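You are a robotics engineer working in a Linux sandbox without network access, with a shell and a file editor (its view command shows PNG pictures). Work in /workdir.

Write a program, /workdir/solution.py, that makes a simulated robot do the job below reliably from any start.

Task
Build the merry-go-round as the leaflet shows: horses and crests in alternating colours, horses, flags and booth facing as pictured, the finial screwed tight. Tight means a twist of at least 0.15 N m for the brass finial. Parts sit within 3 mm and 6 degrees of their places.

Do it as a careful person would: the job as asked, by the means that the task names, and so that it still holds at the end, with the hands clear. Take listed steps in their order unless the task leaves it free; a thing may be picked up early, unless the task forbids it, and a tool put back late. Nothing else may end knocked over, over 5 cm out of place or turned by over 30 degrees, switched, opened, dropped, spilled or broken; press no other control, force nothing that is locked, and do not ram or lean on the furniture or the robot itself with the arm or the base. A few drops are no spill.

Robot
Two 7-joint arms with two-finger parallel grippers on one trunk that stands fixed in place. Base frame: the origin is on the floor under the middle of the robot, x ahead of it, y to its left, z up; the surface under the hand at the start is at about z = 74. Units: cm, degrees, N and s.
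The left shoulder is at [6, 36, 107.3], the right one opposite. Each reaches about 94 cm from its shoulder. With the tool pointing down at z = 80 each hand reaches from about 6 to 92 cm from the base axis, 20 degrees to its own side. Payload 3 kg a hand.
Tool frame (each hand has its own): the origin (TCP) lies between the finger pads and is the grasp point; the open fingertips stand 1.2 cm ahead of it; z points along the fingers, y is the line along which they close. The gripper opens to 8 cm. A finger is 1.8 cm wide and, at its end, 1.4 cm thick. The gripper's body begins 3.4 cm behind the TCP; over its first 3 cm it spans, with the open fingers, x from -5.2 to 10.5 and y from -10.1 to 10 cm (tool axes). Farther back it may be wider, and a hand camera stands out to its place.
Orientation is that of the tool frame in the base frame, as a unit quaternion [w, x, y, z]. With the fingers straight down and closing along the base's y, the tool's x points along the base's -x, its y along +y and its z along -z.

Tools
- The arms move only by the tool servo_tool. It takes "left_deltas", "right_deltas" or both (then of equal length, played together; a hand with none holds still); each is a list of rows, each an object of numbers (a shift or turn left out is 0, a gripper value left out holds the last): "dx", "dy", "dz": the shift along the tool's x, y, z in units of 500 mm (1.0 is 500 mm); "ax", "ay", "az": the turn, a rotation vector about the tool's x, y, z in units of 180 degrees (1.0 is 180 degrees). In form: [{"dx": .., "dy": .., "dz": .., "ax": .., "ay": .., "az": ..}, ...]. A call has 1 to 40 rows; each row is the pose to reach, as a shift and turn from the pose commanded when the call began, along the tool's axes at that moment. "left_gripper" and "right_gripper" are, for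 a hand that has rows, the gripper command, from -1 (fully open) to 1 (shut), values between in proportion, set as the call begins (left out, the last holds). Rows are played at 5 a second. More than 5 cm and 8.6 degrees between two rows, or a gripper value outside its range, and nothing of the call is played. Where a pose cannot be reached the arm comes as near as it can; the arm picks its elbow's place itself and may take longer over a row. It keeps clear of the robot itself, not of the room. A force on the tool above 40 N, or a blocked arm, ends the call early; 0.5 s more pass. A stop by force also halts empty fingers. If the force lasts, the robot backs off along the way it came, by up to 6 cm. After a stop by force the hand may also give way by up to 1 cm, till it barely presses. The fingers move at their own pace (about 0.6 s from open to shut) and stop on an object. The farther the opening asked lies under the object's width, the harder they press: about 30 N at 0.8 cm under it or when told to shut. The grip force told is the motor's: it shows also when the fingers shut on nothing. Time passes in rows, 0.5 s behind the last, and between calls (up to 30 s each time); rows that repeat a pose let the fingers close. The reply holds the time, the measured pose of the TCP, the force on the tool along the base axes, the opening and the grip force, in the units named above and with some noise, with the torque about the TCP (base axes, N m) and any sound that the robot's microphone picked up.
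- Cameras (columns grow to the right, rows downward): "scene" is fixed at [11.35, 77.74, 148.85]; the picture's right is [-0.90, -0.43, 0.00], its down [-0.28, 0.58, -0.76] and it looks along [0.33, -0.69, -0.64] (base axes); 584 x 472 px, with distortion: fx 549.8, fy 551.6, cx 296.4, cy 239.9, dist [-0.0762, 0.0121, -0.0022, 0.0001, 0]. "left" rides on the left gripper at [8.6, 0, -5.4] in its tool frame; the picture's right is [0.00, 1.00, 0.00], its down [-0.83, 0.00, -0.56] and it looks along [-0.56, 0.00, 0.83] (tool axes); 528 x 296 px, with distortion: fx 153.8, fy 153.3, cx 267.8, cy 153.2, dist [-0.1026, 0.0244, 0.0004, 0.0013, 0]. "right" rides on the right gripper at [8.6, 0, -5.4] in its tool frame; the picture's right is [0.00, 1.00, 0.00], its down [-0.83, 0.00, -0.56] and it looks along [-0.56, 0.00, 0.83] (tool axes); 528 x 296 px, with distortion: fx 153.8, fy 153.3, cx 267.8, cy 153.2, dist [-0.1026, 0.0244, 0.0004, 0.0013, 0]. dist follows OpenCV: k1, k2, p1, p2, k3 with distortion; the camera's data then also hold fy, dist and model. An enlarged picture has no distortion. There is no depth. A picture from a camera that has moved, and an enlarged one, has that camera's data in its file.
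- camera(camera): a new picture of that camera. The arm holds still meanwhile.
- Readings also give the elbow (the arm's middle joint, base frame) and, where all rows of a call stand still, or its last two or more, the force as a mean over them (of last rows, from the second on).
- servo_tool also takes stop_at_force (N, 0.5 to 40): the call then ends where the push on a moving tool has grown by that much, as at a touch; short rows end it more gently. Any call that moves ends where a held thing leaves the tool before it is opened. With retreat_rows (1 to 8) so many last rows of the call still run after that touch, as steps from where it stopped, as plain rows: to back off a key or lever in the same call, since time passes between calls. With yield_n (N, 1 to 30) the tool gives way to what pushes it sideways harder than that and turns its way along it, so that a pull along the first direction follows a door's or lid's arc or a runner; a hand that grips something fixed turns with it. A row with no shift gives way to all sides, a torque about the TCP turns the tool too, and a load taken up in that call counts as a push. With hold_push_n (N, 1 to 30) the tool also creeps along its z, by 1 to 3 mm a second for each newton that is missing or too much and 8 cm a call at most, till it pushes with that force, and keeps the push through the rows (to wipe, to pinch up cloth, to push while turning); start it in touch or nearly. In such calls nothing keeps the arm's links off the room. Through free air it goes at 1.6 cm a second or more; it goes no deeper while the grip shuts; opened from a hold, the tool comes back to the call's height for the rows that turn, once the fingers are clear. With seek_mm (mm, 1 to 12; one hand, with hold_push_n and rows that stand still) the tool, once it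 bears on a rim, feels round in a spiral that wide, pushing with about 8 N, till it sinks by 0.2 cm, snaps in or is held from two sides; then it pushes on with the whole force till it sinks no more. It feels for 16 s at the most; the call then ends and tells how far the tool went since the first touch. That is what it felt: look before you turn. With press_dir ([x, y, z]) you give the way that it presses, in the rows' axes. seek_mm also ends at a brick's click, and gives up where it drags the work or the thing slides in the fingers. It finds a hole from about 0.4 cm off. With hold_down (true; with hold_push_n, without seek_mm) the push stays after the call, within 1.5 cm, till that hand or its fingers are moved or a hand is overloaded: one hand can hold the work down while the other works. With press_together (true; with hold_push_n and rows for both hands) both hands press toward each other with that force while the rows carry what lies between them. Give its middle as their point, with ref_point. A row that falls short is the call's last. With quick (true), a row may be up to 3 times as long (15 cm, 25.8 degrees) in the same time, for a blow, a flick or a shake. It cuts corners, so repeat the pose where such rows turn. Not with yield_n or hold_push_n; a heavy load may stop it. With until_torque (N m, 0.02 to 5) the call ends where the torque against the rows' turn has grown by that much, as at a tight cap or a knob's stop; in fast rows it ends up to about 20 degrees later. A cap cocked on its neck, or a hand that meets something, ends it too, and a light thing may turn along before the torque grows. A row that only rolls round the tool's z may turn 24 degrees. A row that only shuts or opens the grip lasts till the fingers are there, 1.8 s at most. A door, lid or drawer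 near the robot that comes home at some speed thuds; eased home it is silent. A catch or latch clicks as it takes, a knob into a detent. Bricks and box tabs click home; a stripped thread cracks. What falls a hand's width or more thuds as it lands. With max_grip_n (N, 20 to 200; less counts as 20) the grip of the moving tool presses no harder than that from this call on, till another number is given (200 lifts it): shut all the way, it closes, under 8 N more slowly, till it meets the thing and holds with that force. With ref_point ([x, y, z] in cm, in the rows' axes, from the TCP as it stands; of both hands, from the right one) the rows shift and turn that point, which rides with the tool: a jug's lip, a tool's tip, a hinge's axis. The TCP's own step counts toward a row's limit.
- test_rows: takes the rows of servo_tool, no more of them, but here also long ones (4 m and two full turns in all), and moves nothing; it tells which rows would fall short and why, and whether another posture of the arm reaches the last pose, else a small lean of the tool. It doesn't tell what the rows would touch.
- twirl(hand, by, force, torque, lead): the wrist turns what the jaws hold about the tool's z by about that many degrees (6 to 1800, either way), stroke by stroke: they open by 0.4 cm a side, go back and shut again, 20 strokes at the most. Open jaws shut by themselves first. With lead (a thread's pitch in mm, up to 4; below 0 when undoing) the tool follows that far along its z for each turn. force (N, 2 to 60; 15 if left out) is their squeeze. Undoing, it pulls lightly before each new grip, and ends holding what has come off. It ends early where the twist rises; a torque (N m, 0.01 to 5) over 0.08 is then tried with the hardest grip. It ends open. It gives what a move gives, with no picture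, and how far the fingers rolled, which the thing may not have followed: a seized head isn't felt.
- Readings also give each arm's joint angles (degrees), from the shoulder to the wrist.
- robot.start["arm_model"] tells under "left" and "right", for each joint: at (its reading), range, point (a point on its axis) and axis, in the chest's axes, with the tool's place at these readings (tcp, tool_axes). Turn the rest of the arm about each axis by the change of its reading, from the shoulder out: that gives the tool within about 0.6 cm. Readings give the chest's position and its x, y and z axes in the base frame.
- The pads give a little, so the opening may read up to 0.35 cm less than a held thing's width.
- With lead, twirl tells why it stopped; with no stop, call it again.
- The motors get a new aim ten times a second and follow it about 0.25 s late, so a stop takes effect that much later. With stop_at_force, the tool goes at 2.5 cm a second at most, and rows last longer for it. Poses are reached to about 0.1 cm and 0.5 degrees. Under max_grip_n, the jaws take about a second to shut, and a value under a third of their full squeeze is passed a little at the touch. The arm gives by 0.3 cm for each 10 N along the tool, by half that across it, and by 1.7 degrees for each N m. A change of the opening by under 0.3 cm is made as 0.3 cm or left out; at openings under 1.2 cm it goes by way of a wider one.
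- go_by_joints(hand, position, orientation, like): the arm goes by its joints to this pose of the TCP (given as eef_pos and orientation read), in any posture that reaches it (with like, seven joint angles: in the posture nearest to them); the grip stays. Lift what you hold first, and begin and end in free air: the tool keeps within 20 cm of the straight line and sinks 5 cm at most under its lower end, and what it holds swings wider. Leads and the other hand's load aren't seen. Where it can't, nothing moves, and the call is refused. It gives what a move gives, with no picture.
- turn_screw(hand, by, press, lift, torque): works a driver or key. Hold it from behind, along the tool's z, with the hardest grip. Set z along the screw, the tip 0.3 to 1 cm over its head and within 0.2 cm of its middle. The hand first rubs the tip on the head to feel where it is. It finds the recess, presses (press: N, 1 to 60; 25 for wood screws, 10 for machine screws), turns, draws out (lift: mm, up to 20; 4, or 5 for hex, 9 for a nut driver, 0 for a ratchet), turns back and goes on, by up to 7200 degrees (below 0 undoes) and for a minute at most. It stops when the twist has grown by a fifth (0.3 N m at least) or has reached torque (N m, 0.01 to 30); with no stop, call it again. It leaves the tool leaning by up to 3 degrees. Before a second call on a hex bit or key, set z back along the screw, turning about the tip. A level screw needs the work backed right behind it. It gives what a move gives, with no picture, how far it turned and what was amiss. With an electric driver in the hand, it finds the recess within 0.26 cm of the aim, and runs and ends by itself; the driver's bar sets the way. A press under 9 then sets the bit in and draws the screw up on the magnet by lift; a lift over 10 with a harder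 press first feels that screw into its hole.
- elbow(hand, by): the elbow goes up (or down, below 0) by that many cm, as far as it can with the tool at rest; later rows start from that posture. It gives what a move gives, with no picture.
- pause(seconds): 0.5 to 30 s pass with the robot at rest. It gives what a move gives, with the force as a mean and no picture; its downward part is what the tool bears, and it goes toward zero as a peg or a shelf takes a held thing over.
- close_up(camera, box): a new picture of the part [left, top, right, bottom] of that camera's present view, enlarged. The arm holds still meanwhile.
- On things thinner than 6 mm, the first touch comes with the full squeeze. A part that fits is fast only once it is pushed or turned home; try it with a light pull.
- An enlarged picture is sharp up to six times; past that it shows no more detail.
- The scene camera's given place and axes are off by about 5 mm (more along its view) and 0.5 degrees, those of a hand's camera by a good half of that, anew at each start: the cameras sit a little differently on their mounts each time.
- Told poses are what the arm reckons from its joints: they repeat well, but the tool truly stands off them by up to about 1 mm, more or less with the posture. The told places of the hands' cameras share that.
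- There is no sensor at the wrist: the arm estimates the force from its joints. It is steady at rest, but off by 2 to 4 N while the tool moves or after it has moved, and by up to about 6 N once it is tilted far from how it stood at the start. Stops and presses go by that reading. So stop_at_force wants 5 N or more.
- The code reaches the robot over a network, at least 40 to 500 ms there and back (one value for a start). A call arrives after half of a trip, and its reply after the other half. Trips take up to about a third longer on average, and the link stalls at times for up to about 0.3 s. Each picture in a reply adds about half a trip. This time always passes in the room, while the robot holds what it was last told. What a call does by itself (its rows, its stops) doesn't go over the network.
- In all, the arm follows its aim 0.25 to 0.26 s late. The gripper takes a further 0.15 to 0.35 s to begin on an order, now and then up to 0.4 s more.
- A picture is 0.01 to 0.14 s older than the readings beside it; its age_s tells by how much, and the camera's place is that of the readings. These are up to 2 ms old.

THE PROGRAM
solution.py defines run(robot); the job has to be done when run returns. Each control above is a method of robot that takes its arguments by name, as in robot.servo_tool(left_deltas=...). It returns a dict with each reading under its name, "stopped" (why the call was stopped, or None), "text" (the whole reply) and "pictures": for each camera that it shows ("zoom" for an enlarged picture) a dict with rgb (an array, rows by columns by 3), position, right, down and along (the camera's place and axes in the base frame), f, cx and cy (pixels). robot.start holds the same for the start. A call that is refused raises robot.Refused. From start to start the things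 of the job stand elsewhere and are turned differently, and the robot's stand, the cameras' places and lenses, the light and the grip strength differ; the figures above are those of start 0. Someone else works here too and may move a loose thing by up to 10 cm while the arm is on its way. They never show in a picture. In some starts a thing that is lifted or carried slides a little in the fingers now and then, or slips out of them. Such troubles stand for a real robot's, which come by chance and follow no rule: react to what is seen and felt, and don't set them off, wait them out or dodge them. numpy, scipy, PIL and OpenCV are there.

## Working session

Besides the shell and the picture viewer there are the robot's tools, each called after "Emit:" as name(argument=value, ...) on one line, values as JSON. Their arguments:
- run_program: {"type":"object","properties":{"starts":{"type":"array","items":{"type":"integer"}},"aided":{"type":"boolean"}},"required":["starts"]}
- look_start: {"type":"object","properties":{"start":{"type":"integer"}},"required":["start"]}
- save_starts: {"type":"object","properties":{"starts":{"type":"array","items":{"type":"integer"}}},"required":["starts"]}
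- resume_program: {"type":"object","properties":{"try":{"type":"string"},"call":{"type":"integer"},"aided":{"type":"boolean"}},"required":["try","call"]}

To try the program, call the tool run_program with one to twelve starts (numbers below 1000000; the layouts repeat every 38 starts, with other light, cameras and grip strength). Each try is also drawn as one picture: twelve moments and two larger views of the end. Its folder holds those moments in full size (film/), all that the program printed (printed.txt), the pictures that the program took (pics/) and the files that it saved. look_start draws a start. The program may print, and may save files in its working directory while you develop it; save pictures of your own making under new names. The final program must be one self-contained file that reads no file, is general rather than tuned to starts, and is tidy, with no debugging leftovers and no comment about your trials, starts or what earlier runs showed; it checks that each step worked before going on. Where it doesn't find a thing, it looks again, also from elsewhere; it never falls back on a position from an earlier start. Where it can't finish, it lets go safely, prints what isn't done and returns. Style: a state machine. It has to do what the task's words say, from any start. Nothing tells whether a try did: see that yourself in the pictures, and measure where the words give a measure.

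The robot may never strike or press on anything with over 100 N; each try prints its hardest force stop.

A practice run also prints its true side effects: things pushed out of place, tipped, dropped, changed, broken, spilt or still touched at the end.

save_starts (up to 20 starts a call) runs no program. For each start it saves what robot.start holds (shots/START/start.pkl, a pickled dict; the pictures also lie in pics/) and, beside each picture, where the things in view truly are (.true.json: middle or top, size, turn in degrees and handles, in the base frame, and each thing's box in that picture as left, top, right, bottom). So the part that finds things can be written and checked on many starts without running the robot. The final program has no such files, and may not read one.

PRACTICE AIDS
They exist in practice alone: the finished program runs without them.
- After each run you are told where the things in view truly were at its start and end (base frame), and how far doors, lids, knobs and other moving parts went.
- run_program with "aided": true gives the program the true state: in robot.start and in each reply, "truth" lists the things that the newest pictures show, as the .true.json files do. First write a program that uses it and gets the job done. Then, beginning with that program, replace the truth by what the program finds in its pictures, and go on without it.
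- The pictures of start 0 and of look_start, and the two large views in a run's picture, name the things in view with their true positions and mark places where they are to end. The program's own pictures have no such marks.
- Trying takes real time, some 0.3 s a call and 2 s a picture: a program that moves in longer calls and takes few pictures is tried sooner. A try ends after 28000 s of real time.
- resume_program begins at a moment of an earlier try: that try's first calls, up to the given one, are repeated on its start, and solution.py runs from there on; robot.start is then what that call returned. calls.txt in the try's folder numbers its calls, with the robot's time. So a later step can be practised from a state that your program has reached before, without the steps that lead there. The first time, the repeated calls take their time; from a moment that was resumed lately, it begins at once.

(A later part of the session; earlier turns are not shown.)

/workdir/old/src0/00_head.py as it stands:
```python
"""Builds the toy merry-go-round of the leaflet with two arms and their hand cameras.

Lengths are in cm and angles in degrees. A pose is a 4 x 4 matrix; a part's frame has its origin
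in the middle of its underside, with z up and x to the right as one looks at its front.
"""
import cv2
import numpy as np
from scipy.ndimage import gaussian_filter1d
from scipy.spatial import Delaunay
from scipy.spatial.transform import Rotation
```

Emit:
resume_program(try="014_start1", call=293, aided=true)

```text
start 1: the program ran to its end; ended at 920 s after 157 calls; force stops 0; side effects: mg booth is still touched; picture: runs/015_start1/film.png
truly, at the start (base frame, cm): fairground plinth middle [63.9, -2.1, 76.9], turned -93.0 degrees; round platform middle [72.3, 34.4, 75.8], turned 74.0 degrees; carousel horse middle [58.2, 37.4, 78.6], turned -90.0 degrees; carousel horse middle [53.0, 30.4, 78.6], turned -90.0 degrees; carousel horse middle [75.2, 18.5, 78.6], turned -90.0 degrees; carousel horse middle [53.0, 37.4, 78.6], turned -90.0 degrees; carousel horse middle [70.6, 18.5, 78.6], turned -90.0 degrees; carousel horse middle [66.0, 18.5, 78.6], turned -90.0 degrees; centre column middle [54.9, -28.7, 80.3], turned -87.0 degrees; upper deck middle [73.0, -36.9, 75.5], turned 151.0 degrees; painted crest middle [52.5, -20.2, 76.3], turned -87.0 degrees; painted crest middle [57.1, -20.0, 76.3], turned -87.0 degrees; painted crest middle [66.3, -19.5, 76.3], turned -87.0 degrees; painted crest middle [61.7, -19.7, 76.3], turned -87.0 degrees; painted crest middle [70.9, -19.2, 76.3], turned -87.0 degrees; painted crest middle [75.4, -19.0, 76.3], turned -87.0 degrees
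truly, at the end (base frame, cm): fairground plinth middle [63.9, -2.1, 76.9], turned -93.0 degrees; round platform middle [65.6, -2.2, 77.3], turned 87.0 degrees; carousel horse middle [68.4, 2.5, 80.7], turned 147.0 degrees; carousel horse middle [63.0, 2.6, 80.7], turned -152.0 degrees; carousel horse middle [68.1, -6.9, 80.7], turned 27.0 degrees; carousel horse middle [62.7, -6.8, 80.7], turned -33.0 degrees; carousel horse middle [60.2, -2.0, 80.7], turned -93.0 degrees; carousel horse middle [70.9, -2.3, 80.7], turned 87.0 degrees; centre column middle [65.6, -2.2, 84.0], turned -94.0 degrees; upper deck middle [65.6, -2.2, 85.6], turned 146.0 degrees; painted crest middle [58.8, -1.6, 86.9], turned 86.0 degrees; painted crest middle [61.7, -7.9, 86.9], turned 146.0 degrees; painted crest middle [68.6, -8.5, 86.9], turned -154.0 degrees; painted crest middle [72.5, -2.7, 86.9], turned -94.0 degrees; painted crest middle [69.5, 3.6, 86.9], turned 146.0 degrees; painted crest middle [62.7, 3.8, 86.9], turned 26.0 degrees
not done: booth
not done: flag
not done: flag
seated 17 attempts [1, 1, 1, 1, 1, 1, 1, 1, 1, 1, 1, 1, 1, 1, 2, 1, 3, 3, 0, 0] calls 450 real 333 cpu 45
```

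```bash
cd /workdir; python dev/sl.py 015 40; grep -E "twirl|go_by" runs/015_start1/log.txt
```

```text
== 015_start1
#293 teal crest r REST y2>4: [ALI holder v303 e0.60 p0.00] [ALI holder v305 e0.59 p0.00] [CHE holder v310 e0.63 p0.00]
#310 teal crest r y-86>27:
#327 canopy l y10>-3: <CAR no route>
#347 finial r REST y-27>3: [GRA finial v352 e0.60 p0.66] [CHE finial v365 e0.65 p0.61 d[ 0.26 0.1 0.04 -0.35 -0.02 1.45]]
#365 finial r REST y95>0 l53>35: [APP finial v367 e0.58 p0.57] [CAR finial v373 e0.63 p0.73] [CAR finial v373 e0.64 p0.72] [ALI finial v375 e0.52 p0.67] [ALI finial v375 e0.74 p0.70 d[-0.21 -0. 0.19 0.09 2.5 -0.29]]
#382 finial r y0>-3: [APP finial v384 e0.65 p0.92 d[-0.16 -0.02 0.03 0.22 -0.4 2.84]] [ALI finial v392 e0.65 p0.80] [ALI plinth v392 e0.62 p0.84] [ALI plinth v394 e0.60 p0.81] <INS #396 STOP stopped in row 10 (right hand): the for> SCREW [CHE plinth v400 e0.51 p0.88] [CHE canopy v400 e0.62 p0.79] [CHE finial v400 e0.65 p0.71 d[-0.4 -0.19 -0.33 1.23 -2.17 91.28]]
#400 booth r REST y93>-90:
#419 booth r y-1>-4 l25>25: [APP booth v421 e0.84 p0.73 d[ -0.04 -0.03 0.05 0.08 -1.17 179.99]]
#421 booth r y180>-4 l25>25: [ALI plinth v433 e0.56 p0.46] [ALI plinth v435 e0.48 p0.45] <INS #437 STOP stopped in row 7 (right hand): the forc> [ALI plinth v439 e0.52 p0.43] [ALI plinth v441 e0.51 p0.42] <INS #443 STOP stopped in row 6 (right hand): the forc> [ALI plinth v445 e0.52 p0.42] [ALI plinth v447 e0.52 p0.41] <INS #449 STOP stopped in row 6 (right hand): the forc> FINISH
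  #397 twirl r rows 0 t 811 pos [65.13 -2.22 91.15] F [-0.2  2.  -0.8] gap 4.03 J [ 46  34 -19  97  12  50 118]  fingers rolled: 990.0 strokes: 7
```

```bash
cd /workdir; ls; wc -l src/*.py dev/*.py; cat dev/cfg.txt; cat src/00_head.py src/10_geo.py
```

```text
data
dev
old
pics
runs
shots
solution.py
src
start0
    19 src/00_head.py
   225 src/10_geo.py
   200 src/15_parts.py
   280 src/20_fit.py
   199 src/30_arm.py
   244 src/40_world.py
   320 src/50_plan.py
   326 src/60_job.py
    28 dev/c1.py
    11 dev/e1.py
    28 dev/e2.py
    28 dev/e3.py
    63 dev/e4.py
    41 dev/e5.py
    40 dev/lib.py
     5 dev/m1.py
    10 dev/m10.py
    14 dev/m11.py
    12 dev/m12.py
    21 dev/m13.py
    22 dev/m14.py
     5 dev/m15.py
    26 dev/m2.py
    13 dev/m3.py
    31 dev/m4.py
     4 dev/m5.py
    11 dev/m6.py
    17 dev/m7.py
     5 dev/m8.py
    22 dev/m9.py
    13 dev/mont.py
    47 dev/pre.py
    13 dev/show.py
    34 dev/sl.py
    47 dev/st.py
    12 dev/t1.py
    13 dev/t2.py
    31 dev/t3.py
    21 dev/t4.py
    28 dev/t5.py
    40 dev/t6.py
    90 dev/tail.py
    25 dev/tail0.py
    26 dev/vf.py
    16 dev/x1.py
    25 dev/x2.py
    24 dev/xp.py
  2775 total
{'resume':'/workdir/runs/014_start1/st/0293_PLAN.pkl'}
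"""Builds the toy merry-go-round of the leaflet with two arms and their hand cameras.

Every part has a small model. Parts are found by colour, and their poses are measured by fitting
the models' edges to enlarged pictures: before each grasp, in the hand over the seat, and again
once let go. A state machine takes the parts to their seats in the leaflet's order.

Lengths are in cm and angles in degrees. A pose is a 4 x 4 matrix. A part's frame has its origin
in the middle of its underside, with z up and x to the right as one looks at its front.
"""
from dataclasses import dataclass, field, replace
from enum import Enum, auto
from functools import cached_property, lru_cache
from itertools import islice, product

import cv2
import numpy as np
from scipy.ndimage import gaussian_filter1d, maximum_filter
from scipy.spatial import Delaunay, cKDTree
from scipy.spatial.transform import Rotation


# ---------------------------------------------------------------- poses

def shift(x=0.0, y=0.0, z=0.0):
    pose = np.eye(4)
    pose[:3, 3] = x, y, z
    return pose


def turn(x=0.0, y=0.0, z=0.0):
    """The turn by a rotation vector in degrees."""
    pose = np.eye(4)
    pose[:3, :3] = cv2.Rodrigues(np.radians([x, y, z], dtype=float))[0]
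    return pose


def twist(six):
    return shift(*six[:3]) @ turn(*six[3:])


def untwist(pose):
    return np.r_[pose[:3, 3], Rotation.from_matrix(pose[:3, :3]).as_rotvec(degrees=True)]


def inv(pose):
    return np.linalg.inv(pose)


def carry(pose, points):
    return np.asarray(points, float) @ pose[:3, :3].T + pose[:3, 3]


def standing(x, y, z, yaw=0.0):
    return shift(x, y, z) @ turn(z=yaw)


def raised(pose, by):
    return shift(z=by) @ pose


def yaw_of(pose):
    return float(np.degrees(np.arctan2(pose[1, 0], pose[0, 0])))


def tilt_of(pose):
    return float(np.degrees(np.arccos(np.clip(pose[2, 2], -1, 1))))


def apart(pose, other):
    """The distance and the angle between two poses."""
    step = untwist(inv(pose) @ other)
    return norm(step[:3]), norm(step[3:])


def near(pose, other, distance, angle):
    return bool(np.all(np.array(apart(pose, other)) <= (distance, angle)))


def wrap(angle, period=360.0):
    return (angle + period / 2) % period - period / 2


def norm(vector):
    return float(np.linalg.norm(vector))


def unit(vectors):
    return vectors / np.maximum(np.linalg.norm(vectors, axis=-1, keepdims=True), 1e-12)


def grid(*axes):
    return np.stack(np.meshgrid(*axes, indexing="ij"), -1).reshape(-1, len(axes)).astype(float)


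# ---------------------------------------------------------------- shapes

# Hues as log(red / green), log(blue / green); thin or blurred patches look paler.
PAINTS = {
    "red": [(0.45, 0.0), (0.62, -0.2), (0.75, 0.0), (1.0, 0.0)], "orange": [(0.45, -0.72), (0.55, -1.0)],
    "yellow": [(0.17, -0.58), (0.23, -0.8), (0.24, -1.05)], "green": [(-0.26, -0.47)],
    "teal": [(-0.25, -0.06), (-0.55, -0.02), (-0.85, 0.0)], "blue": [(-0.08, 0.22), (-0.25, 0.42), (-0.5, 0.58)],
    "brown": [(0.4, -0.42)], "wood": [(0.145, -0.275), (0.08, -0.16)], "grey": [(0.0, -0.02)],
}
PAINT = {name: number for number, name in enumerate(PAINTS)}


class Shape:
    """Triangles that hide what is behind them, and the edges and dabs of paint that may show.

    An edge has two ends, the normals of the two faces at it, and a weight for the case that both
    faces are seen; on the outline of the shape it always counts in full.
    """

    def __init__(self, triangles=(), ends=(), normals=(), crease=(), dabs=(), paints=()):
        self.triangles = np.reshape(triangles, (-1, 3, 3)).astype(float)
        self.ends = np.reshape(ends, (-1, 2, 3)).astype(float)
        self.normals = np.reshape(normals, (-1, 2, 3)).astype(float)
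        self.crease = np.array(crease, float)
        self.dabs = np.reshape(dabs, (-1, 3)).astype(float)
        self.paints = np.array(paints, int)

    def __add__(self, other):
        return joined([self, other])

    def at(self, pose):
        return Shape(carry(pose, self.triangles), carry(pose, self.ends),
                     self.normals @ pose[:3, :3].T, self.crease, carry(pose, self.dabs), self.paints)

    def lowest(self, pose):
        return float(carry(pose, self.triangles)[..., 2].min())

    @cached_property
    def skin(self):
        """Points all over the surface, about half a centimetre apart."""
        points = [np.zeros((0, 3))]
        for a, b, c in self.triangles:
            count = int(max(norm(b - a), norm(c - a), norm(c - b)) / 0.3) + 1
            shares = grid(*[np.linspace(0, 1, count + 1)] * 2)
            points.append(a + shares[shares.sum(1) < 1.001] @ np.array([b - a, c - a]))
        points = np.concatenate(points)
        points = points[np.argsort(-np.linalg.norm(points - points.mean(0), axis=1))]
        return points[np.unique(np.floor(points / 0.45 + 0.3), axis=0, return_index=True)[1]]

    @cached_property
    def middle(self):
        corners = self.triangles.reshape(-1, 3)
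        return (corners.min(0) + corners.max(0)) / 2

    @cached_property
    def radius(self):
        return float(np.linalg.norm(self.triangles - self.middle, axis=2).max())


def joined(shapes):
    shapes = [Shape(), *shapes]
    return Shape(*(np.concatenate([getattr(shape, key) for shape in shapes])
                   for key in ("triangles", "ends", "normals", "crease", "dabs", "paints")))


def sixfold(shape):
    return joined(shape.at(turn(z=60 * k)) for k in range(6))


def ring(radius, count=48, start=0.0):
    angles = np.radians(start + np.arange(count) * 360 / count)
    return radius * np.c_[np.cos(angles), np.sin(angles)]


def hexagon(across_flats):
    """With corners on the y axis."""
    return ring(across_flats / np.sqrt(3), 6, 30)


def rectangle(x0, x1, y0, y1):
    return np.array([[x0, y0], [x1, y0], [x1, y1], [x0, y1]], float)


def centred(width, depth):
    return rectangle(-width / 2, width / 2, -depth / 2, depth / 2)


def mirrored(right_half):
    return [*right_half, *((-x, z) for x, z in reversed(right_half) if x)]


def filled(outline, z):
    corners = outline[Delaunay(outline, qhull_options="QJ").simplices]
    contour = outline.astype(np.float32)
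    corners = corners[[cv2.pointPolygonTest(contour, tuple(c.mean(0)), False) > 0 for c in corners]]
    return np.concatenate([corners, np.full((len(corners), 3, 1), z)], axis=2)


def loft(*levels, crease=1.0):
    """A body through anticlockwise outlines at rising heights, given as (outline, z)."""
    rings = np.array([np.c_[outline, np.full(len(outline), z)] for outline, z in levels])
    after = np.roll(rings, -1, axis=1)
    sides = unit(np.cross(after[1:] - rings[:-1], rings[1:] - after[:-1]))
    up = np.broadcast_to([0.0, 0.0, 1.0], rings[:1].shape)
    bands = np.concatenate([-up, sides, up])
    ends = np.concatenate([np.stack([rings, after], 2), np.stack([rings[:-1], rings[1:]], 2)])
    normals = np.concatenate([np.stack([bands[:-1], bands[1:]], 2),
                              np.stack([np.roll(sides, 1, axis=1), sides], 2)]).reshape(-1, 2, 3)
    triangles = [np.stack([rings[:-1], after[:-1], after[1:]], 2).reshape(-1, 3, 3),
                 np.stack([rings[:-1], after[1:], rings[1:]], 2).reshape(-1, 3, 3),
                 filled(*levels[0]), filled(*levels[-1])]
    sharp = (normals[:, 0] * normals[:, 1]).sum(1) < 0.85
    return Shape(np.concatenate(triangles), ends, normals, sharp * crease)


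def prism(outline, z0, z1, crease=1.0):
    return loft((outline, z0), (outline, z1), crease=crease)


def lathe(*profile, count=32, crease=1.0):
    return loft(*((ring(radius, count), z) for radius, z in profile), crease=crease)


def line(outline, z=0.0, closed=True):
    """A line drawn on a face that looks up."""
    points = np.c_[outline, np.full(len(outline), z)]
    ends = np.stack([points, np.roll(points, -1, axis=0)], 1)[:None if closed else -1]
    return Shape((), ends, np.broadcast_to([0.0, 0.0, 1.0], ends.shape), np.ones(len(ends)))


def dabs(paint, places, z=0.0):
    return Shape(dabs=np.c_[places, np.full(len(places), z)], paints=[PAINT[paint]] * len(places))


def cut_out(outline, thickness, face):
    """A flat upright piece with an outline in x and z, painted alike on both faces."""
    front = face.at(shift(z=thickness / 2))
    body = prism(np.array(outline, float), -thickness / 2, thickness / 2)
    return (body + front + front.at(np.diag([1.0, 1.0, -1.0, 1.0]))).at(turn(x=90))


def socket(length, width, height, wall=0.32, bevel=0.125):
    """Four walls round an opening of that length and width, bevelled on the inside."""
    def wall_piece(span, inner):
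        section = np.array([[inner, 0], [inner + wall, 0], [inner + wall, height],
                            [inner + bevel, height], [inner, height - bevel]])
        return prism(section, -span / 2, span / 2, crease=0.5).at(turn(x=90))

    side, end = wall_piece(length + 2 * wall, width / 2), wall_piece(width, length / 2)
    return side.at(turn(z=90)) + side.at(turn(z=-90)) + end + end.at(turn(z=180))
```

```bash
cd /workdir; cat src/15_parts.py src/20_fit.py
```

```text
# ---------------------------------------------------------------- the parts

def pointing_down(x, y, z, yaw=0.0, lean=0.0):
    """The tool at a point, its camera towards -x at yaw 0; a lean lowers the camera."""
    return standing(x, y, z, yaw) @ turn(y=180 - lean)


@dataclass
class Grip:
    """The tool's pose in a part's frame. A loose grip serves only to stand the part up."""
    pose: np.ndarray
    width: float
    cost: float
    loose: bool


def grips(point, width, yaws, leans=(0,), backs=(0.0,), loose=False):
    """Grips with the pads' middle at a point, or drawn back from it to keep off the table."""
    return [Grip(pointing_down(*point, yaw, lean) @ shift(z=-0.4 - back), width,
                 abs(lean) / 40 + 2 * back, loose) for yaw, lean, back in product(yaws, leans, backs)]


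def lengthwise(length):
    """Loose grips on both ends of a part that lies on its side."""
    return [Grip(turn(x=-90) @ grip.pose, length, grip.cost, True)
            for grip in grips((0, -length / 2, 0), length, BY_FACES, (-40, -20, 0, 20))]


@dataclass(eq=False)
class Kind:
    """What is known of a sort of thing before it is seen."""
    name: str
    shape: Shape
    period: float = 360.0        # the turn after which it looks the same
    grips: list = field(default_factory=list)
    entry: float = 0.0           # how far above its seat it comes free
    holder: "Kind" = None
    falls: bool = False          # whether it can lie on its side
    doubts: tuple = (0,)         # turns after which it looks nearly the same
    marks: tuple = tuple(PAINTS)  # the paints by which it is looked for

    def rests(self):
        """Its poses at rest with its middle over the origin, the upright one first."""
        poses = [turn(x=tilt) @ shift(*-self.shape.middle) for tilt in (0, 88)[:1 + self.falls]]
        return [raised(pose, -self.shape.lowest(pose)) for pose in poses]

    def alike(self, pose):
        return [pose @ turn(z=angle) for angle in np.arange(0, 360, self.period)]

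    def mistakable(self, pose):
        poses = [pose @ turn(z=angle) for angle in self.doubts]
        return [raised(other, self.shape.lowest(pose) - self.shape.lowest(other)) for other in poses]


def plinth_shape():
    peg = loft((hexagon(2.0), 2.2), (hexagon(2.0), 5.6), (hexagon(1.7), 5.8), crease=0.4)
    sockets = [socket(2.64, 2.04, 1.0).at(BOOTH_SEAT)] + [socket(2.54, 0.44, 1.0).at(s) for s in FLAG_SEATS]
    lawn = [p for p in grid(np.linspace(-7, 7, 6), np.linspace(-7.5, 6.5, 6)) if norm(p) > 5]
    return (prism(rectangle(-8.48, 8.48, -11.48, 8.07), 0, 1.6, crease=0.5) + peg + joined(sockets)
            + lathe((4.2, 1.6), (4.2, 2.2), count=48) + dabs("wood", ring(3.2, 12), 2.2)
            + dabs("green", lawn + [(-2.8, -10.5), (-2.8, -9)], 1.6))


def disc_shape(radius, thickness, hub_radius, height, hole, paint, socket_shape):
    return (lathe((radius, 0), (radius, thickness), count=72) + sixfold(socket_shape)
            + lathe((hub_radius, thickness), (hub_radius, height)) + line(hexagon(hole), height)
            + dabs(paint, ring(hub_radius - 0.3, 12), height)
            + dabs(paint, ring(hub_radius, 12), (thickness + height) / 2)
            + dabs("wood", np.r_[ring(3.5, 6), ring(radius - 1, 6)], thickness))


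def canopy_shape():
    slope = shift(5.8, 0, 0.4) @ turn(y=25.5)
    seam = line([(0, 0), (-4.85, 0)], closed=False).at(slope)
    stripe = dabs("red", [(-0.8, 0), (-2.5, 0)]).at(turn(z=15) @ slope)
    return (lathe((5.8, 0), (5.8, 0.4), (1.4, 2.5), (1.4, 3.5), count=48) + line(ring(0.36, 12), 3.5)
            + sixfold(seam + seam.at(turn(z=30)) + stripe) + dabs("red", ring(0.9, 6), 3.5)
            + sixfold(dabs("grey", [(-0.8, 0), (-2.5, 0)]).at(turn(z=45) @ slope)))


def column_shape():
    head = loft((hexagon(1.6), 6.4), (hexagon(1.6), 7.7), (hexagon(1.25), 7.9), crease=0.6)
    bands = [lathe((1.71, z - 0.18), (1.71, z + 0.18)) for z in (2.0, 3.9, 5.8)]
    return (lathe((1.7, 0), (1.7, 6.4)) + head + joined(bands)
            + lathe((0.3, 7.9), (0.3, 11.0), (0.18, 11.1), count=12, crease=0)
            + joined(dabs("yellow", ring(1.7, 12), z) for z in (1.0, 2.95, 4.85))
            + dabs("yellow", ring(1.35, 6), 6.4))


def horse_shape(coat):
    outline = [
        (-0.45, 0), (0.45, 0), (0.6, 0.15), (0.6, 0.96), (0.3, 0.96), (0.3, 2.88), (0.97, 3.03),
        (1.75, 2.8), (1.63, 2.1), (1.94, 2.05), (2.07, 3.05), (1.42, 3.3), (1.48, 3.66),
        (1.79, 4.51), (2.21, 4.31), (2.43, 4.6), (1.58, 5.6), (1.48, 5.27), (1.34, 5.29),
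        (0.87, 4.21), (0.3, 4.34), (0.3, 7.8), (-0.3, 7.8), (-0.3, 4.34), (-0.8, 4.25),
        (-1.38, 3.93), (-1.39, 4.01), (-1.95, 4.01), (-2.29, 3.23), (-2.09, 2.85), (-1.51, 3.51),
        (-1.38, 3.25), (-1.67, 2.35), (-2.29, 1.79), (-2.07, 1.55), (-1.35, 2.08), (-0.72, 2.96),
        (-0.3, 2.89), (-0.3, 0.96), (-0.6, 0.96), (-0.6, 0.15)]
    hide = [(-1.0, 3.7), (-1.1, 3.2), (-1.3, 2.6), (-0.6, 3.25), (0, 3.1), (0.6, 3.25), (1.0, 3.5),
            (1.1, 3.9), (1.4, 4.4), (1.6, 4.8)]
    return cut_out(outline, 0.6, dabs(coat, hide) + dabs("yellow", [(0, z) for z in (2.1, 5.0, 5.7, 6.4, 7.1)]))


def crest_shape(paint):
    outline = mirrored([(0.85, 0), (1.0, 0.15), (1.0, 0.75), (3.2, 0.75), (3.2, 1.85), (3.07, 2.2),
                        (2.8, 2.42), (2.4, 2.5), (2.0, 2.42), (1.72, 2.25), (1.45, 2.67),
                        (1.03, 2.96), (0.55, 3.14), (0, 3.2)])
    oval = line(ring(1, 16) * (0.9, 0.76) + (0, 2.0)) + line([(-3.2, 0.96), (3.2, 0.96)], closed=False)
    ground = mirrored([(2.9, 1.2), (2.2, 1.2), (1.3, 1.17), (2.4, 2.1), (1.3, 2.2), (0.9, 2.7)])
    return cut_out(outline, 0.4, oval + dabs(paint, ground))


def flag_shape():
    outline = [(-1.1, 0), (1.1, 0), (1.22, 0.15), (1.22, 0.94), (-0.4, 0.94), (-0.4, 5.2), (2.1, 6.1),
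               (-0.4, 7.0), (-0.4, 7.2), (-0.9, 7.2), (-0.9, 0.94), (-1.22, 0.94), (-1.22, 0.15)]
    return cut_out(outline, 0.4, line([(-0.4, 5.2), (-0.4, 7.0)], closed=False)
                   + dabs("orange", [(0, 5.7), (0, 6.1), (0, 6.5), (0.6, 6.1), (1.2, 6.1)])
                   + dabs("yellow", [(-0.65, z) for z in (2, 3.5, 5, 6.5)]))


def booth_shape():
    walls = loft((centred(2.37, 1.77), 0), (centred(2.6, 2.0), 0.12), (centred(2.6, 2.0), 3.8))
    roof = loft((centred(3.0, 2.4), 3.8), (centred(1.2, 0.02), 4.8), crease=0.6)
    window = line(rectangle(-0.8, 0.8, 1.87, 2.97), 1) + dabs("blue", grid((-0.4, 0, 0.4), (2.2, 2.6)), 1)
    paint = [(x, y) for x, y in grid((-1.3, -0.7, 0.7, 1.3), (-1, -0.5, 0.5, 1)) if (abs(x) == 1.3) != (abs(y) == 1)]
    return (walls + roof + window.at(turn(x=90)) + dabs("grey", paint, 1.0)
            + dabs("red", grid((-1.05, 0, 1.05), (-0.6, 0, 0.6)), 4.3) + dabs("red", centred(2.7, 2.05), 3.97))


def finial_shape():
    return (lathe((0.9, 0), (0.9, 0.9), count=24) + lathe((1.29, 0.9), (1.29, 1.9), count=24)
            + lathe((1.1, 1.9), (0.89, 2.3), (0.6, 2.53), (0.3, 2.62), count=24, crease=0.5)
            + lathe((0.3, 2.62), (0.3, 2.93), (0.08, 3.32), count=12, crease=0)
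            + dabs("yellow", ring(0.9, 6), 0.4) + dabs("yellow", ring(1.29, 8), 1.4)
            + dabs("yellow", ring(0.89, 6), 2.3))


def mat_shape():
    inside, outside = np.linspace(-12, 12, 5), np.linspace(-10, 10, 3)
    return (prism(centred(MAT_SIDE, MAT_SIDE), 0, MAT_HEIGHT, crease=0.3) + dabs("grey", grid(inside, inside), MAT_HEIGHT)
            + dabs("wood", np.r_[grid((-15.5, 15.5), outside), grid(outside, (-15.5, 15.5))]))


def leaflet_shape():
    plan = rectangle(9.4, 15.3, 1.3, 8.0)
    sheet = (prism(rectangle(-21, 21, 0, 29.7), -0.3, 0, crease=0.3) + line(plan)
             + dabs("green", [(12.3, 1.9), (14.6, 2), (-3, 2.4), (-17.5, 21.5), (-13.5, 21)])
             + dabs("grey", grid((-19.5, -10, 4.5, 19), (2, 6, 12))))
    return sheet.at(shift(z=0.7) @ turn(x=60)) + dabs("wood", grid(np.linspace(-18, 18, 7), (-2.5,)))


MAT_SIDE, MAT_HEIGHT = 27.6, 0.7
BOOTH_SEAT = shift(-6.2, -9.3, 1.6)
FLAG_SEATS = shift(0.85, -9.9, 1.6), shift(6.05, -9.9, 1.6)
HORSE_SEATS = [turn(z=60 * k) @ shift(0, -5.4, 0.6) for k in range(6)]
CREST_SEATS = [turn(z=60 * k) @ shift(0, -6.8, 0.5) for k in range(6)]
ALL_ROUND, BY_FLATS, BY_ENDS, BY_FACES = range(0, 360, 15), range(30, 360, 60), (90, 270), (0, 180)
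SLANTS = (*range(-65, -25, 5), *range(25, 70, 5))

MAT = Kind("mat", mat_shape(), 90)
LEAFLET = Kind("leaflet", leaflet_shape())
HORSE_HOLDER = Kind("horse holder", socket(1.24, 0.64, 0.9), 180)
CREST_HOLDER = Kind("crest holder", socket(2.04, 0.44, 0.7), 180)
FLAG_HOLDER = Kind("flag holder", socket(2.48, 0.44, 0.9), 180)
PLINTH = Kind("plinth", plinth_shape(), grips=grips((0, 0, 4.2), 2.0, BY_FLATS))
PLATFORM = Kind("platform", disc_shape(7.6, 0.6, 1.8, 2.2, 2.04, "red", HORSE_HOLDER.shape.at(HORSE_SEATS[0])),
                60, grips((0, 0, 1.7), 3.6, ALL_ROUND), entry=3.6)
DECK = Kind("upper deck", disc_shape(8.0, 0.5, 1.7, 1.6, 1.64, "yellow", CREST_HOLDER.shape.at(CREST_SEATS[0])),
            60, grips((0, 0, 1.55), 3.4, ALL_ROUND), entry=4.7)
CANOPY = Kind("canopy", canopy_shape(), 60, grips((0, 0, 3.4), 2.8, ALL_ROUND), entry=4.2)
COLUMN = Kind("column", column_shape(), 60,
              grips((0, 0, 7.6), 1.6, BY_FLATS) + grips((0, 0, 5.0), 3.4, ALL_ROUND, (45, 50, 55), loose=True),
              entry=1.4, falls=True, doubts=(0, 15, 30, 45))
HORSES = [Kind(f"{name} horse", horse_shape(coat),
               grips=grips((0, 0, 6.85), 0.6, BY_ENDS) + grips((0, 0, 6.9), 0.6, BY_ENDS, SLANTS, (0, 0.7)),
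               entry=0.9, holder=HORSE_HOLDER, falls=True, doubts=(0, 180))
          for name, coat in (("white", "grey"), ("brown", "brown"))]
CRESTS = [Kind(f"{paint} crest", crest_shape(paint), 180,
               grips((0, 0, 2.2), 0.4, BY_FACES) + grips((0, 0, 1.6), 6.4, BY_ENDS, loose=True)
               + grips((0, 0, 1.5), 6.4, BY_ENDS, SLANTS, (0.8,), loose=True),
               entry=0.7, holder=CREST_HOLDER, falls=True) for paint in ("blue", "teal")]
FINIAL = Kind("finial", finial_shape(), 30,
              grips((0, 0, 1.45), 2.58, range(0, 360, 30)) + lengthwise(3.3)
              + grips((0, 0, 1.45), 2.58, BY_ENDS, (-90, *SLANTS, 90), (0, 0.2), loose=True), entry=0.7, falls=True)
BOOTH = Kind("booth", booth_shape(),
             grips=grips((0, 0, 2.3), 2.6, BY_ENDS, (0, *SLANTS), (0, 0.3))
             + grips((0, 0, 2.3), 2.0, BY_FACES, (0, *SLANTS), (0, 0.3)) + lengthwise(4.8),
             entry=1.0, falls=True, doubts=(0, 90, 180, 270), marks=("red",))
FLAG = Kind("flag", flag_shape(), grips=grips((-0.65, 0, 3.5), 0.5, BY_ENDS, SLANTS, (0, 0.4, 0.8)),
            entry=1.0, holder=FLAG_HOLDER, falls=True, doubts=(0, 180))

# The kinds of one form, with their number, by the side of the plinth on which they are laid out.
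KIT = {"left": [([MAT], 1), ([PLATFORM], 1), ([CANOPY], 1), (HORSES, 6)],
       "right": [([MAT], 1), ([DECK], 1), ([COLUMN], 1), (CRESTS, 6), ([FLAG], 2), ([BOOTH], 1), ([FINIAL], 1)]}


def family_of(kind):
    return next((kinds for kinds in (HORSES, CRESTS) if kind in kinds), [kind])


# ---------------------------------------------------------------- pictures

FAINT_EDGE = 0.025


def hues(rgb):
    log = np.log(rgb.astype(np.float32) + 8)
    return log[..., ::2] - log[..., 1:2]


class View:
    """A picture with its lens, the pose of the hand that took it, and the camera's mount."""

    def __init__(self, picture, tool, mount, gap, cast=(0.0, 0.0)):
        self.rgb = np.ascontiguousarray(picture["rgb"])
        self.tool, self.mount, self.gap, self.cast = tool, mount, gap, np.float32(cast)
        self.focal = np.array([picture["f"], picture.get("fy", picture["f"])], float)
        self.centre = np.array([picture["cx"], picture["cy"]], float) - 0.5
        self.dist = np.array(picture.get("dist", np.zeros(5)), float)
        self.size = np.array(self.rgb.shape[1::-1])

    @property
    def camera(self):
        return self.tool @ self.mount

    @cached_property
    def log(self):
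        return np.log(cv2.GaussianBlur(self.rgb.astype(np.float32), (0, 0), 0.6) + 20)

    @cached_property
    def pyramid(self):
        """At halving sizes: two channels for the way that edges run, then one for each paint."""
        smooth = cv2.GaussianBlur(self.log, (0, 0), 0.6)
        grey = smooth.mean(2, keepdims=True)
        smooth = np.concatenate([grey, 1.7 * (smooth - grey)], axis=2)
        gx, gy = (cv2.Sobel(smooth, -1, *order, scale=0.125) for order in ((1, 0), (0, 1)))
        xx, xy, yy = (gx * gx).sum(2), (gx * gy).sum(2), (gy * gy).sum(2)
        edges = np.stack([xx - yy, 2 * xy], -1) / (xx + yy + 2 * FAINT_EDGE ** 2)[..., None]
        hue = hues(cv2.GaussianBlur(self.rgb, (0, 0), 0.7)) - self.cast
        off = np.stack([np.min([((hue - np.float32(h)) ** 2).sum(2) for h in samples], axis=0)
                        for samples in PAINTS.values()], -1)
        likeness = np.exp((off.min(2, keepdims=True) - off) / 0.02)
        levels = [np.concatenate([edges, likeness / likeness.sum(2, keepdims=True)], axis=2)]
        while len(levels) < 6:
            levels.append(cv2.pyrDown(levels[-1]))
        return levels

    def scale(self, point):
        """Pixels for each centimetre at a point."""
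        return self.focal[0] / max(norm(carry(inv(self.camera), point)), 1.0)

    def level(self, point, blur):
        return int(np.clip(np.round(np.log2(max(blur * self.scale(point), 1))), 0, 5))

    def feature(self, level, pixels, channels):
        image = self.pyramid[level]
        column, row = np.moveaxis(np.rint(pixels / 2 ** level).astype(int), -1, 0)
        return image[np.clip(row, 0, len(image) - 1), np.clip(column, 0, image.shape[1] - 1), channels]

    def project(self, points):
        in_camera = carry(inv(self.camera), points)
        flat = in_camera[..., :2] / np.maximum(in_camera[..., 2:], 1e-3)
        if self.dist.any():
            k1, k2, p1, p2, _ = self.dist
            x, y = flat[..., 0], flat[..., 1]
            r2 = np.minimum(x * x + y * y, 6.0)
            gain = 1 + k1 * r2 + k2 * r2 * r2
            flat = np.stack([x * gain + 2 * p1 * x * y + p2 * (r2 + 2 * x * x),
                             y * gain + 2 * p2 * x * y + p1 * (r2 + 2 * y * y)], -1)
        return flat * self.focal + self.centre

    def frames(self, points, margin=3):
        pixels = self.project(points)
        return ((pixels >= margin) & (pixels <= self.size - 1 - margin)).all(-1)

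    def shows(self, points, triangles):
        """Which points are in the picture and not behind one of the triangles."""
        shown = self.frames(points)
        if shown.any() and len(triangles):
            to_camera = inv(self.camera)
            shown[shown] = ~hidden(carry(to_camera, points[shown]), carry(to_camera, triangles))
        return shown

    def sample(self, pixels):
        return cv2.remap(self.log, pixels.astype(np.float32), None, cv2.INTER_LINEAR,
                         borderMode=cv2.BORDER_REPLICATE)


def hidden(points, triangles):
    """Which points lie behind a triangle, all given in the camera's frame."""
    flat, corners = points[:, :2] / points[:, 2:], triangles[..., :2] / np.maximum(triangles[..., 2:], 1e-3)
    triangles = triangles[((corners.max(1) >= flat.min(0)) & (corners.min(1) <= flat.max(0))).all(1)]
    planes = np.cross(np.roll(triangles, -1, axis=1), np.roll(triangles, -2, axis=1))
    volume = (triangles[:, 0] * planes[:, 0]).sum(1)
    usable = np.abs(volume) > 1e-6
    planes = (planes[usable] / volume[usable, None, None]).astype(np.float32)
    nearer = (points - 0.06 * unit(points)).astype(np.float32)
    u, v, w = (nearer @ planes[:, k].T for k in range(3))
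    return ((np.minimum(np.minimum(u, v), w) > -1e-6) & (u + v + w > 1)).any(1)


# ---------------------------------------------------------------- fitting shapes to pictures

class Sight:
    """What a view shows of a shape at a pose: spots along its edges, and dabs of its paint."""

    STEP = 0.5

    def __init__(self, shape, pose, view, cover, spacing=4.0):
        self.view, self.pose = view, pose
        ends = carry(pose, shape.ends)
        rays = unit(ends.mean(1) - view.camera[:3, 3])
        facing = (shape.normals @ pose[:3, :3].T * rays[:, None]).sum(2) < 0
        weight = np.where(facing.all(1), shape.crease, facing.any(1))
        length = np.linalg.norm(np.diff(view.project(ends), axis=1)[:, 0], axis=1)
        counts = ((weight > 0) & (length > 0.7)) * np.clip(np.round(length / spacing), 1, 150).astype(int)
        edge = np.repeat(np.arange(len(counts)), counts)
        share = (np.arange(len(edge)) - np.repeat(np.cumsum(counts) - counts, counts) + 0.5) / counts[edge]
        along = ends[edge, 1] - ends[edge, 0]
        points = np.concatenate([ends[edge, 0] + share[:, None] * along, carry(pose, shape.dabs)])
        shown = view.shows(points, np.concatenate([carry(pose, shape.triangles), cover]))
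        on_edge, on_dab = shown[:len(edge)], shown[len(edge):]
        self.spots, self.dabs = points[:len(edge)][on_edge], points[len(edge):][on_dab]
        self.weight = (weight[edge] * np.minimum(length[edge] / counts[edge] / spacing, 1))[on_edge]
        self.paints = shape.paints[on_dab]
        self.pixels = view.project(self.spots)
        self.along = unit(view.project(self.spots + 0.01 * unit(along[on_edge])) - self.pixels)
        self.across = self.along[:, ::-1] * (-1, 1)

    def moves(self, points, poses):
        """How the points' pixels change as the shape takes each of these poses."""
        local = carry(inv(self.pose), points)
        return np.array([self.view.project(carry(pose, local)) for pose in poses]) - self.view.project(points)

    def match(self, nudged, steps, blur):
        """Sums of edge and paint likeness for steps in the parameters that nudge the pose so."""
        view, count = self.view, len(self.spots)
        points = np.concatenate([self.spots, self.dabs])
        if not len(points):
            return np.zeros((2, len(steps)))
        pixels = view.project(points) + np.tensordot(steps, self.moves(points, nudged) / NUDGE, 1)
        level = view.level(points.mean(0), blur)
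        x, y = self.across.T
        edges = (view.feature(level, pixels[:, :count], 0) @ (self.weight * (x * x - y * y))
                 + view.feature(level, pixels[:, :count], 1) @ (self.weight * 2 * x * y))
        paint = view.feature(max(level - 1, 0), pixels[:, count:], 2 + self.paints).sum(1)
        return np.array([edges * max(1, 2 ** level / 2.5), paint])

    def scan(self, reach):
        """Measures how strong an edge runs at each offset across the spots."""
        self.offsets = np.arange(-reach - 3, reach + 3.01, self.STEP)
        across = self.pixels[:, None] + self.offsets[:, None] * self.across[:, None]
        profile = sum(self.view.sample(across + side * self.along[:, None]) for side in (-1.5, 0, 1.5)) / 3
        slope = gaussian_filter1d(profile, 1.0, axis=1, order=1, mode="nearest") / self.STEP
        grey = slope.mean(2, keepdims=True)
        self.strength = np.sqrt(grey[..., 0] ** 2 + 3 * ((slope - grey) ** 2).sum(2))

    def nearest_edges(self, expected, width):
        """For each spot the offset of a clear edge near the expected one, and its clearness."""
        strength = self.strength
        peak = np.zeros(strength.shape, bool)
        peak[:, 1:-1] = (strength[:, 1:-1] > strength[:, :-2]) & (strength[:, 1:-1] >= strength[:, 2:])
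        clear = peak * strength ** 2 / (strength ** 2 + FAINT_EDGE ** 2)
        merit = clear * np.sqrt(strength) / (1 + ((self.offsets - expected[:, None]) / width) ** 2)
        rows, best = np.arange(len(peak)), np.clip(merit.argmax(1), 1, peak.shape[1] - 2)
        low, top, high = (strength[rows, best + k] for k in (-1, 0, 1))
        between = np.clip(0.5 * (low - high) / np.minimum(low - 2 * top + high, -1e-9), -0.5, 0.5)
        return self.offsets[best] + self.STEP * between, clear[rows, best]


NUDGE = 1e-3
RANDOM = np.random.default_rng(0)


@dataclass
class Fit:
    """Parameters that put a shape on its picture, with the shares of edges and paint that agree."""
    values: np.ndarray = None
    edges: float = 0.0
    paint: float = 0.0
    support: float = 0.0
    dabs: int = 0
    pose: np.ndarray = None

    @property
    def merit(self):
        paint = (self.paint * self.dabs + 0.5) / (self.dabs + 1)
        return (self.edges + 0.5 * paint) * self.support / (self.support + 10)

    @property
    def is_sure(self):
        return self.edges > 0.62 and self.merit > 0.9

    @property
    def is_fair(self):
        return self.edges > 0.42 and self.merit > 0.62


def best(fits):
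    return max(fits, key=lambda found: found.merit, default=Fit())


class Problem:
    """Shapes seen in views, as (shape, view, cover), whose poses follow from some parameters."""

    def __init__(self, sightings, poses_for, spread):
        self.sightings, self.poses_for, self.spread = sightings, poses_for, np.array(spread, float)

    def sights(self, values, spacing):
        """Each sight, with its poses for a small change of each parameter."""
        nudged = zip(*(self.poses_for(values + NUDGE * step) for step in np.eye(len(values))))
        return [(Sight(shape, pose, view, cover, spacing), poses)
                for (shape, view, cover), pose, poses in zip(self.sightings, self.poses_for(values), nudged)]

    def best_step(self, values, steps, blur, penalty=0.0):
        sights = self.sights(values, 6.0)
        edges, paint = sum(sight.match(nudged, steps, blur) for sight, nudged in sights)
        scores = (edges / (sum(sight.weight.sum() for sight, _ in sights) + 15)
                  + 0.6 * paint / (sum(len(sight.dabs) for sight, _ in sights) + 3) - penalty)
        return values + steps[scores.argmax()], float(scores.max())

    def search(self, values, spread):
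        """Narrows down on the best match by ever smaller random steps."""
        shape, view, _ = self.sightings[0]
        scale = view.scale(carry(self.poses_for(values)[0], shape.middle))
        spread = np.array(spread, float)
        while True:
            blur = 0.4 * norm(spread * np.repeat([1, np.radians(shape.radius) / 2], 3))
            steps = RANDOM.normal(size=(500, 6)) * spread * (np.arange(500) > 0)[:, None]
            values, _ = self.best_step(values, steps, blur, 0.003 * (((values + steps) / self.spread) ** 2).sum(1))
            spread *= 0.5
            if blur * scale < 2:
                return values

    def adjust(self, values, reaches=(4, 2.5, 2)):
        """Draws the spots onto the edges near them by robust least squares."""
        for reach in reaches:
            sights = [(sight, nudged) for sight, nudged in self.sights(values, 4.0) if len(sight.spots)]
            if not sights:
                return Fit(values)
            slopes = np.concatenate([(s.moves(s.spots, nudged) * s.across).sum(2).T / NUDGE for s, nudged in sights])
            sights = [sight for sight, _ in sights]
            weight = np.concatenate([sight.weight for sight in sights])
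            cuts = np.cumsum([len(sight.spots) for sight in sights])[:-1]
            for sight in sights:
                sight.scan(reach)
            step = np.zeros(len(values))
            for width in reach / 2 * np.linspace(1, 0.5, 5):
                expected = slopes @ step
                offset, clear = np.concatenate(
                    [s.nearest_edges(e, width) for s, e in zip(sights, np.split(expected, cuts))], axis=1)
                trust = 0.5 * weight * clear / (1 + ((offset - expected) / (0.6 * width)) ** 2) ** 2
                step = np.linalg.solve(slopes.T @ (slopes * trust[:, None]) + np.diag(self.spread ** -2),
                                       slopes.T @ (trust * offset) - values / self.spread ** 2)
            values = values + step
        agreeing = (weight * clear * (np.abs(offset - slopes @ step) < 1)).sum()
        paint = np.concatenate([s.view.feature(0, s.view.project(s.dabs), 2 + s.paints) for s in sights])
        return Fit(values, agreeing / weight.sum(), paint.sum() / max(len(paint), 1), weight.sum(), len(paint))


def posing(sightings, pose, spread, frame=None):
    """The problem of one shape's pose, which may be off by a spread in the axes of a frame."""
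    frame = shift(*carry(pose, sightings[0][0].middle)) if frame is None else frame
    local = inv(frame) @ pose
    return Problem(sightings, lambda values: [frame @ twist(values) @ local] * len(sightings), spread)


def fit(sightings, pose, spread, frame=None, tries=2):
    """The best fit from the given pose and from searches round it."""
    if not sightings:
        return Fit()
    problem, start = posing(sightings, pose, spread, frame), np.zeros(6)
    fits = [problem.adjust(start)]
    while len(fits) <= tries and (len(fits) == 1 or max(f.edges for f in fits) < 0.7):
        fits.append(problem.adjust(problem.search(start, problem.spread)))
    found = best(fits)
    found.pose = problem.poses_for(found.values)[0]
    return found
```

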